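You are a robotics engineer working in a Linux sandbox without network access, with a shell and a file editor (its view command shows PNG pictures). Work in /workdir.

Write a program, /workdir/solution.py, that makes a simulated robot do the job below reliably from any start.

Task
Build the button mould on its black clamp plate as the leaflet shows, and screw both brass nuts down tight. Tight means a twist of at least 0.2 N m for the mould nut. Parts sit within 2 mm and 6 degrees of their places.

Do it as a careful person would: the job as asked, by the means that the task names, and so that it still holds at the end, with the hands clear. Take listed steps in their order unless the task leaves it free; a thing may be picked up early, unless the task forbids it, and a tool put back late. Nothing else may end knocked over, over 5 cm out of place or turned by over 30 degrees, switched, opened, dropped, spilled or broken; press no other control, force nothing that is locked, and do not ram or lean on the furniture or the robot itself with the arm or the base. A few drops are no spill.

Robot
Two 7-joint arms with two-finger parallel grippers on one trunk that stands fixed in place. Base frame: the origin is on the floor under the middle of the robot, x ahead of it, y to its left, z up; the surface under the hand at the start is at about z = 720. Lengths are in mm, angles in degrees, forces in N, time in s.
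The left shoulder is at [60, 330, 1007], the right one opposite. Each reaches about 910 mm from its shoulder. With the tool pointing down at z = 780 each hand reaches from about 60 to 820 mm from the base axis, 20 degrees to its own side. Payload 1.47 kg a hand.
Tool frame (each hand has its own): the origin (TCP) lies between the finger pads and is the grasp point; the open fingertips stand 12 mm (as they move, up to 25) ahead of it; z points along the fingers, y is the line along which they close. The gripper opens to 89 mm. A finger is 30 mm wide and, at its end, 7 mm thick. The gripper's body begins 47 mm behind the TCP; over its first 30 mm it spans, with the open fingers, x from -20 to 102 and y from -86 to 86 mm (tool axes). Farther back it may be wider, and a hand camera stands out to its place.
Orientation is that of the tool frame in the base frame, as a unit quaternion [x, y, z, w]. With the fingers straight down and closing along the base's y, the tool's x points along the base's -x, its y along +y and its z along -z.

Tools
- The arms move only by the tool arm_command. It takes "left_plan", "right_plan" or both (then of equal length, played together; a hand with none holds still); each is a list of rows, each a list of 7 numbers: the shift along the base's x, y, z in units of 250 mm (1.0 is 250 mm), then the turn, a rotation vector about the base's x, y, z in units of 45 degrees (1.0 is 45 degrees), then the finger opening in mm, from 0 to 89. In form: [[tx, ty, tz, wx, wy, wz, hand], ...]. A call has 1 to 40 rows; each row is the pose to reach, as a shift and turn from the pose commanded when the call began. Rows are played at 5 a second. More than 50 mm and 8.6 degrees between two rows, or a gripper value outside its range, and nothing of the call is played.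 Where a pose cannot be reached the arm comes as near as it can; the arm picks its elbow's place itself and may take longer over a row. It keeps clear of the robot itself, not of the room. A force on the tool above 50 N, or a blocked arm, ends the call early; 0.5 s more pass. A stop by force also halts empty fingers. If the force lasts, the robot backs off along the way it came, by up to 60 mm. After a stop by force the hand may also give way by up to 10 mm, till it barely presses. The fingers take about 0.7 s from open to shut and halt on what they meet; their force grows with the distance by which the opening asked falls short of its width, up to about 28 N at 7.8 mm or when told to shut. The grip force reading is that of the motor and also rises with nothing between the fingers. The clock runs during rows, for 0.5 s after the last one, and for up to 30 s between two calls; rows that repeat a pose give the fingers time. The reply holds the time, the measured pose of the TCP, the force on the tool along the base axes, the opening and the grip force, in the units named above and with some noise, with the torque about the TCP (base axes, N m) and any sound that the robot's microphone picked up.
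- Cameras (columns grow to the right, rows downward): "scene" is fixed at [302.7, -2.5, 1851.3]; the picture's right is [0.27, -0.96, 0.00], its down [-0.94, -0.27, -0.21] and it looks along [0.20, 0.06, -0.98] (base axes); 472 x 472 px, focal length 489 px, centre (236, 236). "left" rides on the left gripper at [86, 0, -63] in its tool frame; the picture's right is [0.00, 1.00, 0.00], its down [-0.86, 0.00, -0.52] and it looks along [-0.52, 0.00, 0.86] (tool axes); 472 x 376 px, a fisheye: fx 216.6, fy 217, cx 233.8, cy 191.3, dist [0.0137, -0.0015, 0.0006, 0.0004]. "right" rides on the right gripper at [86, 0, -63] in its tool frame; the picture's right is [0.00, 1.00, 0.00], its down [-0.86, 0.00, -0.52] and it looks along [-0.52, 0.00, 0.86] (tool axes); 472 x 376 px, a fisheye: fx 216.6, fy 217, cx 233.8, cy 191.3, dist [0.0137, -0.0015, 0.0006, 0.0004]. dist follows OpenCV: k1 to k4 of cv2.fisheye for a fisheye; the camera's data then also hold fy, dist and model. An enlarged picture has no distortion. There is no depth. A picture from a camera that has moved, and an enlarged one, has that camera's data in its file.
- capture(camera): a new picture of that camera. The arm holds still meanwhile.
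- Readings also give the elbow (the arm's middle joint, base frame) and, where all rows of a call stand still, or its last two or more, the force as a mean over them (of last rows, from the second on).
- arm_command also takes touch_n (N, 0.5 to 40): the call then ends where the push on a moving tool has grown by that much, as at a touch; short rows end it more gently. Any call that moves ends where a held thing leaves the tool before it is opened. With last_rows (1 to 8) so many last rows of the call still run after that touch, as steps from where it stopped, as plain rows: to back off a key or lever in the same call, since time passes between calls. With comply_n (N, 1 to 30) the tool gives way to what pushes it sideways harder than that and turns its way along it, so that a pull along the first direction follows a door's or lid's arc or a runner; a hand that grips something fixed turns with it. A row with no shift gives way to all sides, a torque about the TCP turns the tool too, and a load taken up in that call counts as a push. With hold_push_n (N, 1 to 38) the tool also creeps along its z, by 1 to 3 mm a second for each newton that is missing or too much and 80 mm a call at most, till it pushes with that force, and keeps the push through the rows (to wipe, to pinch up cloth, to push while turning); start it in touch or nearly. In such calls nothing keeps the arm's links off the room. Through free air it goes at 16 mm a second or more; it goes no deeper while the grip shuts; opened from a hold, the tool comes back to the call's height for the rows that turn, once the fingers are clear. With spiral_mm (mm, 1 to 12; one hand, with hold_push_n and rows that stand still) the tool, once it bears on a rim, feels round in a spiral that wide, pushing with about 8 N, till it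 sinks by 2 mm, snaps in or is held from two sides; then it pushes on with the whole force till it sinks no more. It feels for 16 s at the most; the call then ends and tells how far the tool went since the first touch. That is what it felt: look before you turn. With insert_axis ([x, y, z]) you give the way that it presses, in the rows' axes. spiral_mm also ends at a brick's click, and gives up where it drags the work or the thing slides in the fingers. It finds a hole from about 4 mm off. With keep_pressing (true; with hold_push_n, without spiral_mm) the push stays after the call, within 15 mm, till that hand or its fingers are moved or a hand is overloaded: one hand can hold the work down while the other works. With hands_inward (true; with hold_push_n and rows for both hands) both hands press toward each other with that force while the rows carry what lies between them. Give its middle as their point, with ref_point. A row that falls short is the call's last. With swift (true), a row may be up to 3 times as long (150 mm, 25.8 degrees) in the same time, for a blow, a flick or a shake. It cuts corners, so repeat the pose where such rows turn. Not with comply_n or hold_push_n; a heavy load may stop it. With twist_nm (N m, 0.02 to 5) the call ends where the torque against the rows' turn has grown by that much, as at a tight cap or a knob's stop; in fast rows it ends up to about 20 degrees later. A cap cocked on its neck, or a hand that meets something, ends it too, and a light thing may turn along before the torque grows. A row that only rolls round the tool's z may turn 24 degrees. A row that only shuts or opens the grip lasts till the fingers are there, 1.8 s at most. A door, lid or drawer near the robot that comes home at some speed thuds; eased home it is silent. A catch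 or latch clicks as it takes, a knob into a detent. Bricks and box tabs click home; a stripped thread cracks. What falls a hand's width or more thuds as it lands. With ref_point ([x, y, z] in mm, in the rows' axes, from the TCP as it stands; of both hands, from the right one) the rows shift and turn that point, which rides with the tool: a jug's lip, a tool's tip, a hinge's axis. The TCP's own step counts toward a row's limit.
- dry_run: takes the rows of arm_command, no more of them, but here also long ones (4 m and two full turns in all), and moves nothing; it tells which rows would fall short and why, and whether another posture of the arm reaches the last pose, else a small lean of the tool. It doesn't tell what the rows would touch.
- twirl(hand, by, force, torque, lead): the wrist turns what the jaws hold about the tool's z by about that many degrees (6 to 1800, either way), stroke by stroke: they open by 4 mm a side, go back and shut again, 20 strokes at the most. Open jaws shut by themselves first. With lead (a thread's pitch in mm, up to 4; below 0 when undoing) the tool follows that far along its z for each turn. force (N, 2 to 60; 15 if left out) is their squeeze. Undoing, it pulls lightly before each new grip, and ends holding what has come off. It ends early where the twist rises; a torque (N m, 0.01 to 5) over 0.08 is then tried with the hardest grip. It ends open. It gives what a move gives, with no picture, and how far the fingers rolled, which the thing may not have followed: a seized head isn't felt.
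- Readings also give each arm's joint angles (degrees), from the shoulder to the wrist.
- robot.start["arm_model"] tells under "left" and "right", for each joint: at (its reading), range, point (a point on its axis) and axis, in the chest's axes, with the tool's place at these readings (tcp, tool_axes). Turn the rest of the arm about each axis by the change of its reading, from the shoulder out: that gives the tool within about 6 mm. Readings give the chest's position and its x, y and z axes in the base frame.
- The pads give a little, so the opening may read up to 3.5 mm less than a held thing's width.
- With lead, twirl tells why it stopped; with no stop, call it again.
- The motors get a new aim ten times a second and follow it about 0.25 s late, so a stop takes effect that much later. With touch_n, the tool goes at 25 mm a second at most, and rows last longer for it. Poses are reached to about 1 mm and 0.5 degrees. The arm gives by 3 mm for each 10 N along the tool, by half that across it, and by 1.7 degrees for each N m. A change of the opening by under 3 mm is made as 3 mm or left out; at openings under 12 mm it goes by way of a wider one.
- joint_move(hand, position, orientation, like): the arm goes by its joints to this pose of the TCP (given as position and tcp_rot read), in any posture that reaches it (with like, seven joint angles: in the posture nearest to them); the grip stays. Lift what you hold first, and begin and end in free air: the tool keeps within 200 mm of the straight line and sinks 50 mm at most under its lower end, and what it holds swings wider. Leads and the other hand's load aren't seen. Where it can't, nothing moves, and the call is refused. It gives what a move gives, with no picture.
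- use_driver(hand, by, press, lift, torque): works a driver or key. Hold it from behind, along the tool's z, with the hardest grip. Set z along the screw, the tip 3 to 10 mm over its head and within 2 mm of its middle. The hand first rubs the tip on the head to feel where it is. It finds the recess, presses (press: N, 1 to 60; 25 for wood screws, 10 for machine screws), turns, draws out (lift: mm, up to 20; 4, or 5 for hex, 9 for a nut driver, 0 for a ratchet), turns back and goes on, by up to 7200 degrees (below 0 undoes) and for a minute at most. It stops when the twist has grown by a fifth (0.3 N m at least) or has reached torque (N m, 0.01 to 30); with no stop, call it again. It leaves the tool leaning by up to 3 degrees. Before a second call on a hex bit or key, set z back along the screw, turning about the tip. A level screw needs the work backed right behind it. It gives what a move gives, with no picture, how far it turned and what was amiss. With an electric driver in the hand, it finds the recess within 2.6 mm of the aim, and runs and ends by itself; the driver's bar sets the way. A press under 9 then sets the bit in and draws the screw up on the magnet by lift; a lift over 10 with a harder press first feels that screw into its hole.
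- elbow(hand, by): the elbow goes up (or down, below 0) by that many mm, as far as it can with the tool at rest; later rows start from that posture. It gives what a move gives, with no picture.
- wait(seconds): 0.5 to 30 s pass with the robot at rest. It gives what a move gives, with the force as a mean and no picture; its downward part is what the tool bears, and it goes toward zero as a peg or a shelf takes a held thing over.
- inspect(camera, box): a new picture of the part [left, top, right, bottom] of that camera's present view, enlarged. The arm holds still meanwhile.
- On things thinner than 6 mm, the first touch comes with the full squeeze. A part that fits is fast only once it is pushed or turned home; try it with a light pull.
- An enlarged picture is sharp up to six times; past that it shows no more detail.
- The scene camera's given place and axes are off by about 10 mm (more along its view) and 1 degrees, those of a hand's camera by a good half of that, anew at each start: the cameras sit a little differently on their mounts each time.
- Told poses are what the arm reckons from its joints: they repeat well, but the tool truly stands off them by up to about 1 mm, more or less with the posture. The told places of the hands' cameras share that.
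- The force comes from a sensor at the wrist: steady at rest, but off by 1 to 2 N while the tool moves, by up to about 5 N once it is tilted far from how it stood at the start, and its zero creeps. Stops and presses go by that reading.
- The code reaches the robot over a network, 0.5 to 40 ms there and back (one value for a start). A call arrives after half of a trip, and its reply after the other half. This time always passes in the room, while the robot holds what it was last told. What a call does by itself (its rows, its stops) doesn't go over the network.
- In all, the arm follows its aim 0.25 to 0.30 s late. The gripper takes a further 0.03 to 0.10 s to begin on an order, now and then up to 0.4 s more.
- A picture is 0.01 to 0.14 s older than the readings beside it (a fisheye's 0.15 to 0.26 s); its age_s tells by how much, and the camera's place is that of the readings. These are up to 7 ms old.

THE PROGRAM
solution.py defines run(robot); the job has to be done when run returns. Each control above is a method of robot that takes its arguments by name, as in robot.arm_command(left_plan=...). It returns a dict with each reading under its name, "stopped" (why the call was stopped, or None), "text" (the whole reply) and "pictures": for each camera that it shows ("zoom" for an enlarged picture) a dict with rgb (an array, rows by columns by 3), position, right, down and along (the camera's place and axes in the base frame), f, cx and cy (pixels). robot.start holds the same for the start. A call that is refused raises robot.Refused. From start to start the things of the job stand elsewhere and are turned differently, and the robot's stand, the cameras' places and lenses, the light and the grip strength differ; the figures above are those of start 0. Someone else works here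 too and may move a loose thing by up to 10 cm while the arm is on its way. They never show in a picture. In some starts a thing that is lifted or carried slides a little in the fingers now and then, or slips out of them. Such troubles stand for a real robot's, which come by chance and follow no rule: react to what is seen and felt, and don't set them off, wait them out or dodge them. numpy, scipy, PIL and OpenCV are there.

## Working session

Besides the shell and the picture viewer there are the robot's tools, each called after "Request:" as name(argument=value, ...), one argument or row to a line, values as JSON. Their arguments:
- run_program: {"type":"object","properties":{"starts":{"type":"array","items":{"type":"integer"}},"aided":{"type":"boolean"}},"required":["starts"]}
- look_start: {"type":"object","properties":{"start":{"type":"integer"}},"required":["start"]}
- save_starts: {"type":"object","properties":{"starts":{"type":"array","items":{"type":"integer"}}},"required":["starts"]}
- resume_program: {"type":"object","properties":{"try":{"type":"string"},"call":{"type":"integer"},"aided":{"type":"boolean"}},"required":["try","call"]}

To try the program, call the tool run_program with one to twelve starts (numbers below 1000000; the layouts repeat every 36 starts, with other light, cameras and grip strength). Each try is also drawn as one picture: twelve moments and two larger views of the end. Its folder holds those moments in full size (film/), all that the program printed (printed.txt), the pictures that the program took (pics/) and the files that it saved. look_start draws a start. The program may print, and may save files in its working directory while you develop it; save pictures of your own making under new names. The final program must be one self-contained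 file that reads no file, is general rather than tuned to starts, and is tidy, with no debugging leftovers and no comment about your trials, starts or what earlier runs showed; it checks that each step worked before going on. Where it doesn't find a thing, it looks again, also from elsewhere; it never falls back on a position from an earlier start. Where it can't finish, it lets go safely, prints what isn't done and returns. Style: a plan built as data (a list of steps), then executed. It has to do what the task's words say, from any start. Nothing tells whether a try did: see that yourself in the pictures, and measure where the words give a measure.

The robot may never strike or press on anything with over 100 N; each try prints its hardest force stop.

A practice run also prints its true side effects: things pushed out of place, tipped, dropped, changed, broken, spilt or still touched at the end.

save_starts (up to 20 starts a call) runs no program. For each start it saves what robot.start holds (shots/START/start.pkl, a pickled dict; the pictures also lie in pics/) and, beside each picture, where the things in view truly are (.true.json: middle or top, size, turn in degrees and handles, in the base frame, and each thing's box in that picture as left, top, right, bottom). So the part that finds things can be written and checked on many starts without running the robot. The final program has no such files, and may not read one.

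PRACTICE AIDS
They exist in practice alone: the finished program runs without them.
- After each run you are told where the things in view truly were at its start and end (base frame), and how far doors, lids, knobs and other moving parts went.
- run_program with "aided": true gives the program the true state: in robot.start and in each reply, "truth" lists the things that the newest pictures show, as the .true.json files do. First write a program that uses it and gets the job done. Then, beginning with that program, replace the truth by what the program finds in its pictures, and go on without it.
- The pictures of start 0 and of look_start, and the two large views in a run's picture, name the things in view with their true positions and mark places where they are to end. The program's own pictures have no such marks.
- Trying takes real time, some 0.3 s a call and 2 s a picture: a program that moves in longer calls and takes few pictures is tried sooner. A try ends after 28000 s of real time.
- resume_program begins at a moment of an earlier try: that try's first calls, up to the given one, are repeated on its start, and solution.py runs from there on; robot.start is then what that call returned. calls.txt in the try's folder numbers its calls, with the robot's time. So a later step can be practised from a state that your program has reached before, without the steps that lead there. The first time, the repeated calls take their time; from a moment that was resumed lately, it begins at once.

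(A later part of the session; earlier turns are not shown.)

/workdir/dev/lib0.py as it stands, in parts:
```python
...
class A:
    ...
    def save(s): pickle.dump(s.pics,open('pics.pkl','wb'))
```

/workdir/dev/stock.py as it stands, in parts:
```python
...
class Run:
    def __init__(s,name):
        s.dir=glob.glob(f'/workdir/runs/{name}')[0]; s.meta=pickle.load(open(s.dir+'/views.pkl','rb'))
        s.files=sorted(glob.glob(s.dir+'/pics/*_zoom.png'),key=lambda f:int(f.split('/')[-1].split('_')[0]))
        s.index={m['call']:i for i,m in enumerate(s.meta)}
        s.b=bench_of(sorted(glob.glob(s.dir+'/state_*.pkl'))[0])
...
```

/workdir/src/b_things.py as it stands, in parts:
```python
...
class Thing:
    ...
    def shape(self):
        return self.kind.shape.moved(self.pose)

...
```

View /workdir/runs/041_start19/film.png

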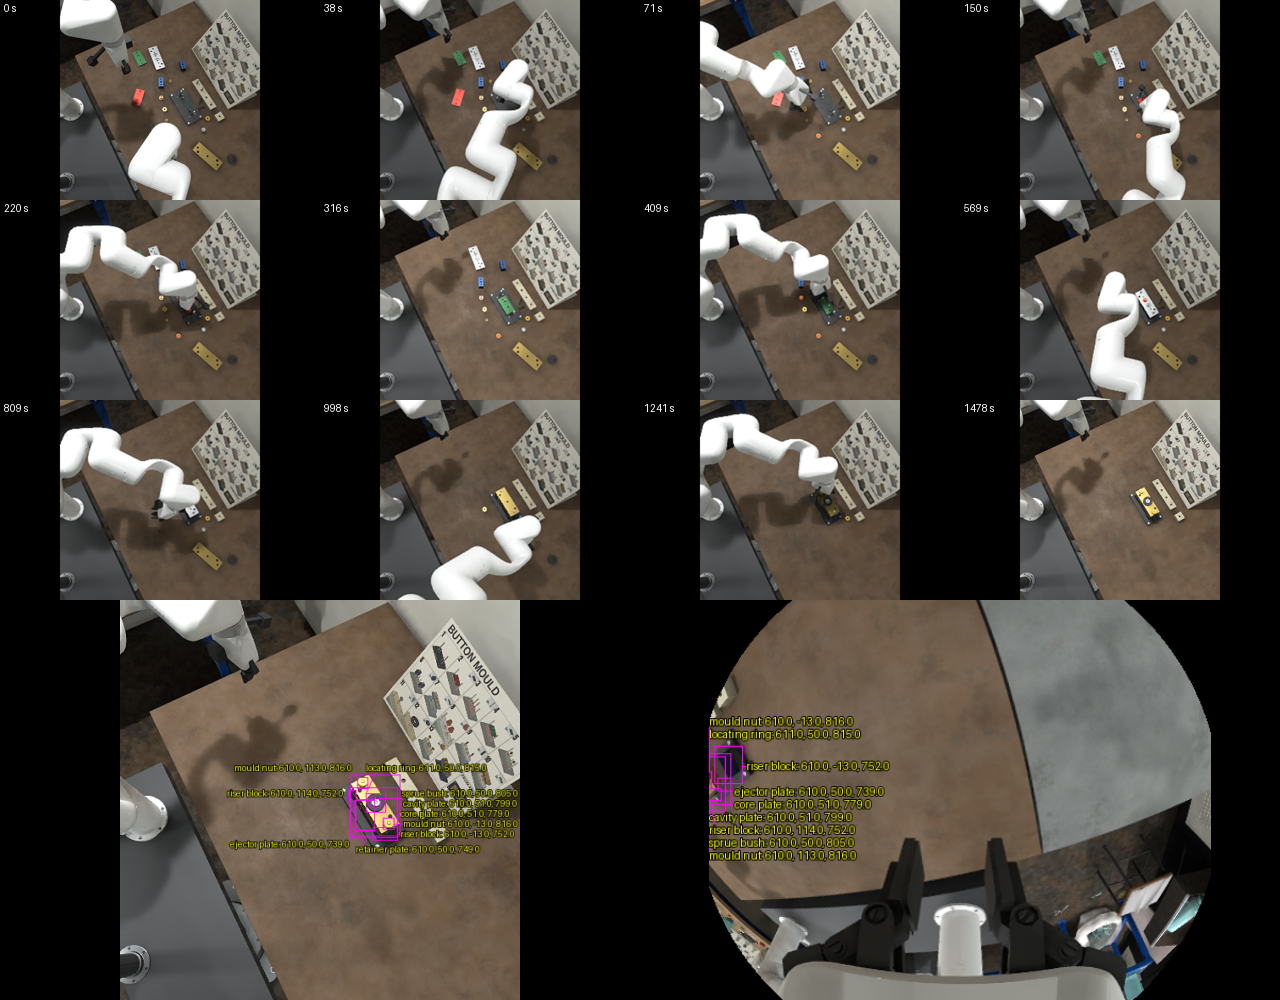

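Request:
run_program(
  starts=[22,23,24,25,26,27],
)

```text
start 22: the program ran to its end; ended at 1289 s after 588 calls; force stops 0; side effects: none; picture: runs/042_start22/film.png
truly, at the start (base frame, mm): ejector plate middle [564.0, 211.0, 725.0], turned -138.0 degrees; retainer plate middle [671.0, 207.0, 725.0], turned 75.0 degrees; core plate middle [383.0, 39.0, 729.0], turned -96.0 degrees; cavity plate middle [609.0, -315.0, 731.0], turned -102.0 degrees; riser block middle [589.0, 366.0, 738.0], turned 126.0 degrees; ejector pin middle [735.0, 32.0, 754.0], turned -90.0 degrees; return spring middle [328.0, 321.0, 728.0], turned -38.0 degrees; core insert middle [539.0, -180.0, 730.0], turned -82.0 degrees; guide pillar middle [634.0, 81.0, 738.0], turned -83.0 degrees; riser block middle [684.0, 26.0, 738.0], turned -145.0 degrees; ejector pin middle [735.0, -16.0, 754.0], turned -90.0 degrees; return spring middle [482.0, -137.0, 728.0], turned -39.0 degrees; core insert middle [762.0, -298.0, 730.0], turned -175.0 degrees; guide pillar middle [697.0, 125.0, 738.0], turned 131.0 degrees; sprue bush middle [768.0, 42.0, 737.0], turned -100.0 degrees; locating ring middle [514.0, -407.0, 725.0], turned 39.0 degrees
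truly, at the end (base frame, mm): ejector plate middle [610.0, -50.0, 739.0], turned 90.0 degrees; retainer plate middle [610.0, -50.0, 749.0], turned -90.0 degrees; core plate middle [610.0, -49.0, 779.0], turned -90.0 degrees; cavity plate middle [610.0, -49.0, 799.0], turned -90.0 degrees; riser block middle [610.0, -113.0, 752.0], turned 90.0 degrees; return spring middle [611.0, -12.0, 762.0], turned -128.0 degrees; core insert middle [610.0, -33.0, 790.0], turned -89.0 degrees; riser block middle [610.0, 14.0, 752.0], turned -90.0 degrees; return spring middle [610.0, -87.0, 762.0], turned 20.0 degrees; core insert middle [610.0, -66.0, 790.0], turned -100.0 degrees; guide pillar middle [626.0, -98.0, 792.0], turned 146.0 degrees; sprue bush middle [610.0, -50.0, 805.0], turned -114.0 degrees; locating ring middle [610.0, -49.0, 815.0], turned 85.0 degrees; mould nut middle [610.0, -113.0, 816.0], turned 11.0 degrees; mould nut middle [610.0, 13.0, 816.0], turned 66.0 degrees
Trouble with the core insert: the core insert has moved.
The mould is built and both nuts are tight.

start 23: the program ran to its end; ended at 1245 s after 593 calls; force stops 0; side effects: none; picture: runs/042_start23/film.png
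truly, at the start (base frame, mm): ejector plate middle [470.0, 293.0, 725.0], turned 37.0 degrees; retainer plate middle [538.0, 433.0, 725.0], turned -110.0 degrees; core plate middle [688.0, 471.0, 729.0], turned 130.0 degrees; cavity plate middle [636.0, -129.0, 731.0], turned -4.0 degrees; riser block middle [573.0, 261.0, 738.0], turned -148.0 degrees; ejector pin middle [735.0, 182.0, 754.0], turned -90.0 degrees; return spring middle [375.0, 377.0, 728.0], turned 151.0 degrees; core insert middle [770.0, 154.0, 730.0], turned 82.0 degrees; guide pillar middle [506.0, -213.0, 738.0], turned 176.0 degrees; riser block middle [488.0, 159.0, 738.0], turned -54.0 degrees; ejector pin middle [735.0, 134.0, 754.0], turned -90.0 degrees; return spring middle [399.0, 50.0, 728.0], turned 105.0 degrees; core insert middle [443.0, -82.0, 730.0], turned 155.0 degrees; guide pillar middle [682.0, 269.0, 738.0], turned -14.0 degrees; sprue bush middle [703.0, 147.0, 737.0], turned 21.0 degrees; locating ring middle [491.0, 78.0, 725.0], turned -19.0 degrees
truly, at the end (base frame, mm): ejector plate middle [610.0, 100.0, 739.0], turned -90.0 degrees; retainer plate middle [610.0, 100.0, 749.0], turned 90.0 degrees; core plate middle [610.0, 100.0, 779.0], turned 90.0 degrees; cavity plate middle [610.0, 100.0, 799.0], turned 90.0 degrees; riser block middle [609.0, 37.0, 752.0], turned 90.0 degrees; return spring middle [611.0, 62.0, 762.0], turned 46.0 degrees; guide pillar middle [594.0, 149.0, 792.0], turned 176.0 degrees; riser block middle [610.0, 163.0, 752.0], turned -90.0 degrees; return spring middle [611.0, 138.0, 762.0], turned 60.0 degrees; core insert middle [611.0, 117.0, 790.0], turned 139.0 degrees; guide pillar middle [626.0, 51.0, 792.0], turned 31.0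 degrees; sprue bush middle [610.0, 100.0, 805.0], turned 5.0 degrees; locating ring middle [611.0, 100.0, 815.0], turned -4.0 degrees; mould nut middle [610.0, 37.0, 816.0], turned 79.0 degrees; mould nut middle [610.0, 163.0, 816.0], turned 145.0 degrees
Trouble with the core insert: no core insert was found.
The mould is built and both nuts are tight.

start 24: the program ran to its end; ended at 1429 s after 631 calls; force stops 0; side effects: none; picture: runs/042_start24/film.png
truly, at the start (base frame, mm): ejector plate middle [337.0, 126.0, 725.0], turned 156.0 degrees; retainer plate middle [422.0, 349.0, 725.0], turned 51.0 degrees; core plate middle [579.0, 215.0, 729.0], turned -107.0 degrees; cavity plate middle [614.0, -270.0, 731.0], turned -104.0 degrees; riser block middle [759.0, 194.0, 738.0], turned 27.0 degrees; ejector pin middle [735.0, 82.0, 754.0], turned -90.0 degrees; return spring middle [703.0, 249.0, 728.0], turned 144.0 degrees; core insert middle [508.0, -123.0, 730.0], turned 56.0 degrees; guide pillar middle [397.0, 1.0, 738.0], turned -116.0 degrees; riser block middle [777.0, 314.0, 738.0], turned 100.0 degrees; ejector pin middle [735.0, 34.0, 754.0], turned -90.0 degrees; return spring middle [456.0, -131.0, 728.0], turned 102.0 degrees; core insert middle [509.0, 102.0, 730.0], turned 78.0 degrees; guide pillar middle [438.0, 43.0, 738.0], turned 108.0 degrees; sprue bush middle [800.0, -141.0, 737.0], turned 91.0 degrees; locating ring middle [491.0, -233.0, 725.0], turned -61.0 degrees
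truly, at the end (base frame, mm): ejector plate middle [610.0, 0.0, 739.0], turned 90.0 degrees; retainer plate middle [610.0, 0.0, 749.0], turned -90.0 degrees; core plate middle [610.0, 0.0, 779.0], turned 90.0 degrees; cavity plate middle [610.0, 0.0, 799.0], turned -90.0 degrees; riser block middle [610.0, 64.0, 752.0], turned -91.0 degrees; ejector pin middle [610.0, 17.0, 770.0], turned -77.0 degrees; return spring middle [610.0, -38.0, 762.0], turned 53.0 degrees; core insert middle [610.0, -17.0, 790.0], turned 27.0 degrees; guide pillar middle [626.0, -49.0, 792.0], turned -116.0 degrees; riser block middle [610.0, -63.0, 752.0], turned 90.0 degrees; ejector pin middle [610.0, -17.0, 770.0], turned -120.0 degrees; return spring middle [610.0, 39.0, 762.0], turned 164.0 degrees; core insert middle [610.0, 18.0, 790.0], turned 93.0 degrees; guide pillar middle [594.0, 49.0, 792.0], turned 77.0 degrees; sprue bush middle [610.0, 0.0, 805.0], turned 107.0 degrees; locating ring middle [610.0, 1.0, 815.0], turned -46.0 degrees
Trouble with the ejector plate: the ejector plate has moved.
Trouble with the riser block: the left hand did not get there (stopped in row 4 (left hand): the held thing left the tool; the commanded pose is now the measured one).
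Trouble with the core plate: the right hand did not get there (stopped in row 5 (right hand): the held thing left the tool; the commanded pose is now the measured one).
Trouble with the core plate: the left hand did not get there (stopped in row 5 (left hand): the held thing left the tool; the commanded pose is now the measured one).
The mould is built and both nuts are tight.

start 25: the program ran to its end; ended at 1454 s after 682 calls; force stops 0; side effects: none; picture: runs/042_start25/film.png
truly, at the start (base frame, mm): ejector plate middle [372.0, 279.0, 725.0], turned -26.0 degrees; retainer plate middle [501.0, 533.0, 725.0], turned -86.0 degrees; core plate middle [566.0, 350.0, 729.0], turned -139.0 degrees; cavity plate middle [620.0, -222.0, 731.0], turned -102.0 degrees; riser block middle [583.0, -64.0, 738.0], turned 13.0 degrees; ejector pin middle [735.0, 182.0, 754.0], turned -90.0 degrees; return spring middle [509.0, 39.0, 728.0], turned 82.0 degrees; core insert middle [414.0, 46.0, 730.0], turned 12.0 degrees; guide pillar middle [685.0, -162.0, 738.0], turned 12.0 degrees; riser block middle [740.0, 303.0, 738.0], turned -44.0 degrees; ejector pin middle [735.0, 134.0, 754.0], turned -90.0 degrees; return spring middle [579.0, -117.0, 728.0], turned -177.0 degrees; core insert middle [389.0, -86.0, 730.0], turned 67.0 degrees; guide pillar middle [704.0, 0.0, 738.0], turned -172.0 degrees; sprue bush middle [686.0, -67.0, 737.0], turned 113.0 degrees; locating ring middle [463.0, -37.0, 725.0], turned 67.0 degrees
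truly, at the end (base frame, mm): ejector plate middle [610.0, 100.0, 739.0], turned -91.0 degrees; retainer plate middle [610.0, 100.0, 749.0], turned 90.0 degrees; core plate middle [610.0, 100.0, 779.0], turned 90.0 degrees; cavity plate middle [610.0, 100.0, 799.0], turned -90.0 degrees; riser block middle [610.0, 37.0, 752.0], turned 90.0 degrees; ejector pin middle [610.0, 83.0, 770.0], turned -135.0 degrees; return spring middle [611.0, 138.0, 762.0], turned 22.0 degrees; core insert middle [610.0, 83.0, 790.0], turned -56.0 degrees; guide pillar middle [594.0, 149.0, 792.0], turned 12.0 degrees; riser block middle [610.0, 163.0, 752.0], turned -89.0 degrees; ejector pin middle [610.0, 117.0, 770.0], turned 22.0 degrees; return spring middle [610.0, 61.0, 762.0], turned 166.0 degrees; core insert middle [611.0, 116.0, 790.0], turned 51.0 degrees; guide pillar middle [626.0, 51.0, 792.0], turned -82.0 degrees; sprue bush middle [610.0, 100.0, 805.0], turned 126.0 degrees; locating ring middle [610.0, 99.0, 815.0], turned 82.0 degrees
Trouble with the ejector pin: the left hand did not get there (stopped in row 10 (left hand): the held thing left the tool; the commanded pose is now the measured one).
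Trouble with the riser block: the right hand did not get there (stopped in row 5 (right hand): the held thing left the tool; the commanded pose is now the measured one).
Trouble with the core insert: the left hand did not get there (stopped in row 5 (left hand): the held thing left the tool; the commanded pose is now the measured one).
Trouble with the mould nut: the right hand did not get there (stopped in row 11 (right hand): the held thing left the tool; the commanded pose is now the measured one).
The mould is built and both nuts are tight.

start 26: the program ran to its end; ended at 1274 s after 574 calls; force stops 0; side effects: none; picture: runs/042_start26/film.png
truly, at the start (base frame, mm): ejector plate middle [379.0, 152.0, 725.0], turned 10.0 degrees; retainer plate middle [386.0, 444.0, 725.0], turned 171.0 degrees; core plate middle [588.0, 280.0, 729.0], turned -84.0 degrees; cavity plate middle [584.0, -195.0, 731.0], turned -93.0 degrees; riser block middle [778.0, 214.0, 738.0], turned 18.0 degrees; ejector pin middle [735.0, 132.0, 754.0], turned -90.0 degrees; return spring middle [412.0, 53.0, 728.0], turned 23.0 degrees; core insert middle [522.0, 55.0, 730.0], turned 124.0 degrees; guide pillar middle [817.0, -184.0, 738.0], turned -165.0 degrees; riser block middle [701.0, 369.0, 738.0], turned 55.0 degrees; ejector pin middle [735.0, 84.0, 754.0], turned -90.0 degrees; return spring middle [500.0, -111.0, 728.0], turned 123.0 degrees; core insert middle [510.0, 180.0, 730.0], turned 105.0 degrees; guide pillar middle [702.0, -130.0, 738.0], turned 70.0 degrees; sprue bush middle [353.0, -116.0, 737.0], turned 39.0 degrees; locating ring middle [682.0, -210.0, 725.0], turned -29.0 degrees
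truly, at the end (base frame, mm): ejector plate middle [610.0, 51.0, 739.0], turned 90.0 degrees; retainer plate middle [610.0, 50.0, 749.0], turned 90.0 degrees; core plate middle [610.0, 50.0, 779.0], turned -90.0 degrees; cavity plate middle [610.0, 51.0, 799.0], turned -90.0 degrees; riser block middle [610.0, -13.0, 752.0], turned -90.0 degrees; return spring middle [611.0, 12.0, 762.0], turned 68.0 degrees; core insert middle [611.0, 68.0, 790.0], turned 124.0 degrees; guide pillar middle [627.0, 2.0, 792.0], turned -136.0 degrees; riser block middle [609.0, 114.0, 752.0], turned -90.0 degrees; return spring middle [610.0, 88.0, 762.0], turned 78.0 degrees; core insert middle [611.0, 33.0, 790.0], turned 45.0 degrees; guide pillar middle [594.0, 99.0, 792.0], turned 70.0 degrees; sprue bush middle [611.0, 50.0, 805.0], turned 70.0 degrees; locating ring middle [611.0, 51.0, 815.0], turned -14.0 degrees; mould nut middle [610.0, 113.0, 816.0], turned 98.0 degrees; mould nut middle [610.0, -13.0, 816.0], turned 105.0 degrees
Trouble with the core plate: the core plate has moved.
The mould is built and both nuts are tight.

start 27: the program ran to its end; ended at 1263 s after 574 calls; force stops 0; side effects: none; picture: runs/042_start27/film.png
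truly, at the start (base frame, mm): ejector plate middle [414.0, 89.0, 725.0], turned -164.0 degrees; retainer plate middle [625.0, 263.0, 725.0], turned 70.0 degrees; core plate middle [447.0, 234.0, 729.0], turned 87.0 degrees; cavity plate middle [584.0, -400.0, 731.0], turned 173.0 degrees; riser block middle [706.0, 46.0, 738.0], turned 37.0 degrees; ejector pin middle [735.0, -18.0, 754.0], turned -90.0 degrees; return spring middle [466.0, -81.0, 728.0], turned 130.0 degrees; core insert middle [614.0, 95.0, 730.0], turned -97.0 degrees; guide pillar middle [522.0, -92.0, 738.0], turned 109.0 degrees; riser block middle [808.0, 193.0, 738.0], turned -167.0 degrees; ejector pin middle [735.0, -66.0, 754.0], turned -90.0 degrees; return spring middle [624.0, -290.0, 728.0], turned -97.0 degrees; core insert middle [418.0, -69.0, 730.0], turned 69.0 degrees; guide pillar middle [620.0, -250.0, 738.0], turned 48.0 degrees; sprue bush middle [698.0, -372.0, 737.0], turned 78.0 degrees; locating ring middle [564.0, -290.0, 725.0], turned -162.0 degrees
truly, at the end (base frame, mm): ejector plate middle [610.0, -100.0, 739.0], turned 90.0 degrees; retainer plate middle [610.0, -100.0, 749.0], turned -90.0 degrees; core plate middle [610.0, -100.0, 779.0], turned 90.0 degrees; cavity plate middle [610.0, -99.0, 799.0], turned -90.0 degrees; riser block middle [610.0, -162.0, 752.0], turned -90.0 degrees; ejector pin middle [611.0, -117.0, 770.0], turned -120.0 degrees; return spring middle [611.0, -62.0, 762.0], turned 85.0 degrees; core insert middle [611.0, -117.0, 790.0], turned -128.0 degrees; guide pillar middle [594.0, -51.0, 792.0], turned 94.0 degrees; riser block middle [610.0, -36.0, 752.0], turned 90.0 degrees; return spring middle [611.0, -138.0, 762.0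], turned 22.0 degrees; core insert middle [611.0, -83.0, 790.0], turned 99.0 degrees; guide pillar middle [626.0, -149.0, 792.0], turned 78.0 degrees; sprue bush middle [611.0, -100.0, 805.0], turned 108.0 degrees; locating ring middle [611.0, -99.0, 815.0], turned -132.0 degrees; mould nut middle [610.0, -37.0, 816.0], turned -123.0 degrees
Trouble with the ejector plate: the ejector plate has moved.
The mould is built and both nuts are tight.
```

```bash
cd /workdir && cat > dev/verify.py <<'EOF'
import sys, glob, json, re, cv2, numpy as np
rows = []
for d in sys.argv[2:]:
    pics = sorted(glob.glob(d + '/pics/*_zoom.png'), key=lambda f: int(re.findall(r'(\d+)_zoom', f)[0]))
    def frac(f):
        im = cv2.imread(f)[::4, ::4].astype(float); h, w = im.shape[:2]; im = im[h // 4:-h // 4, w // 4:-w // 4] + 6
        return ((im[..., 1] > 1.35 * im[..., 2]) & (im[..., 1] > 1.1 * im[..., 0])).mean()
    def blue(f):
        im = cv2.imread(f)[::4, ::4].astype(float) + 6
        return ((im[..., 0] > 1.35 * im[..., 1]) & (im[..., 0] > 1.8 * im[..., 2])).mean()
    g = [i for i, f in enumerate(pics) if frac(f) > 0.06 and blue(f) > 0.02]
    tiles = [cv2.imread(pics[i]) for i in (g[-2], g[-1], -2, -1)] + [cv2.imread(sorted(glob.glob(d + '/film/*.png'))[-1])]
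    row = np.hstack([cv2.resize(t, (300, 290), interpolation=cv2.INTER_AREA) for t in tiles])
    cv2.putText(row, d.split('_')[-1], (4, 18), 0, 0.6, (0, 255, 255), 2); rows.append(row)
cv2.imwrite(sys.argv[1], np.vstack(rows))
EOF
python dev/verify.py /tmp/v1.png runs/041_start* runs/042_start22; python dev/verify.py /tmp/v2.png runs/042_start2[34567]
```

```text
(no output)
```

View /tmp/v1.png

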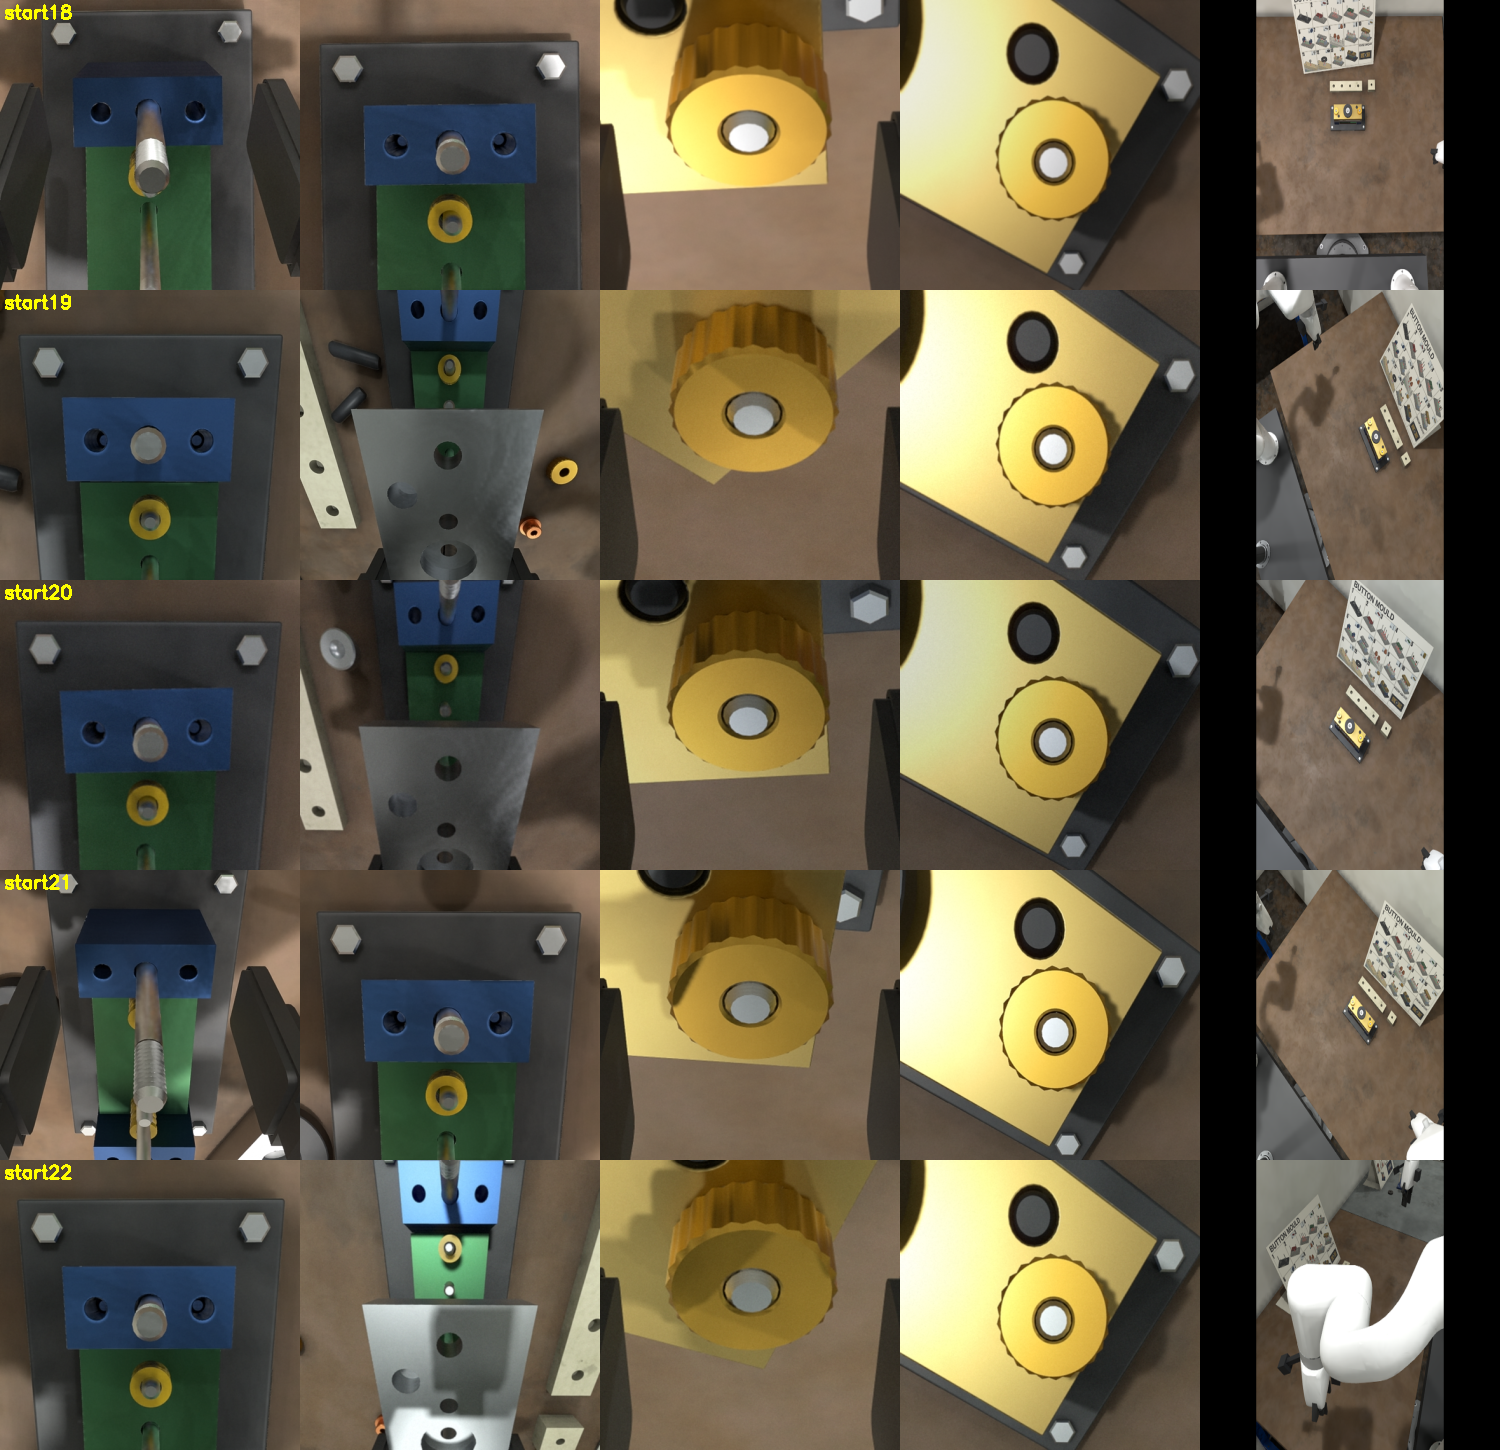

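View /tmp/v2.png

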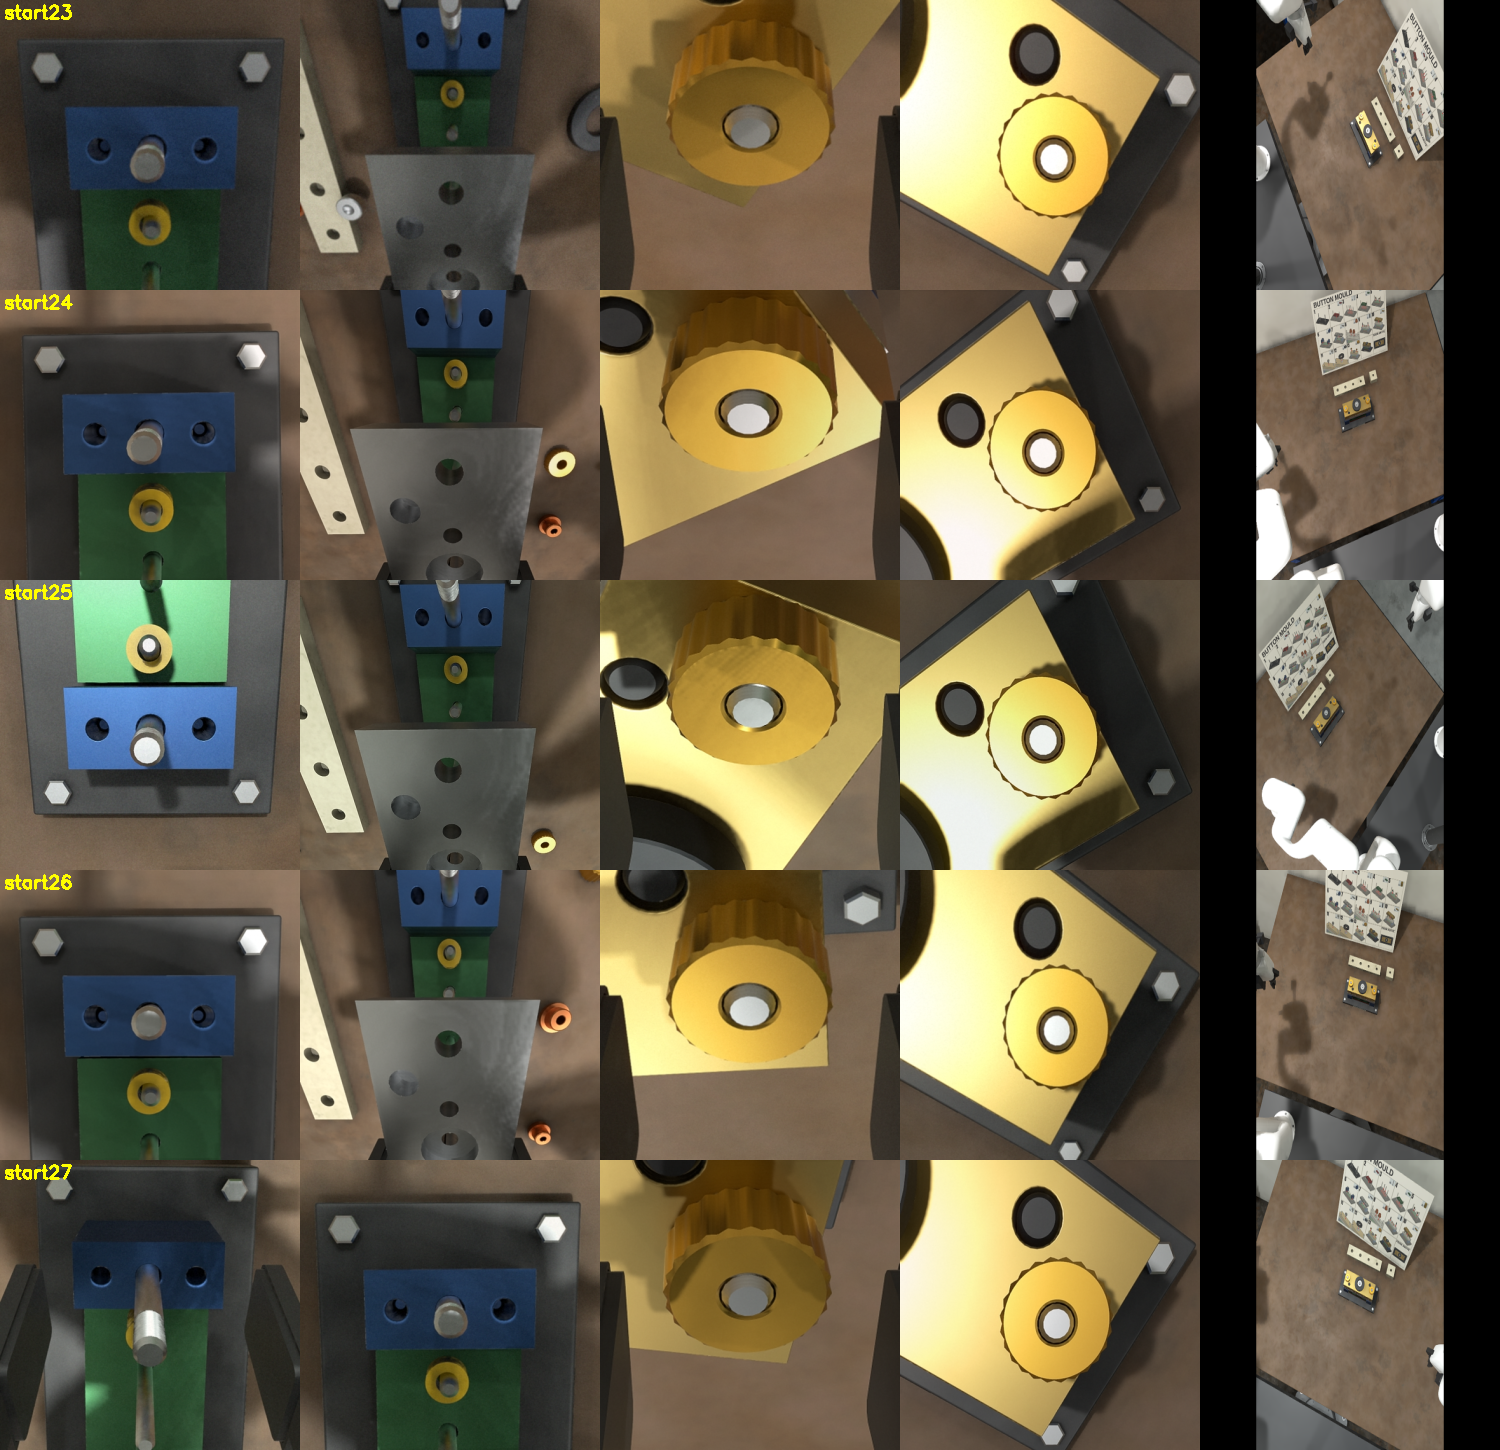

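```bash
cd /workdir && ls runs/042_start22/film | tail -3; tail -4 runs/042_start22/calls.txt; md5sum solution.py; python -c "
from PIL import Image
Image.open('runs/042_start22/film.png').crop((0,600,1280,1000)).save('/tmp/e22.png')"
```

```text
09_915s.png
10_1083s.png
11_1289s.png
585 1284.8 s inspect
586 1286.6 s arm_command
587 1286.6 s inspect
588 1289.5 s arm_command
1288b222a0e89388901c6c9985e53be2  solution.py
```

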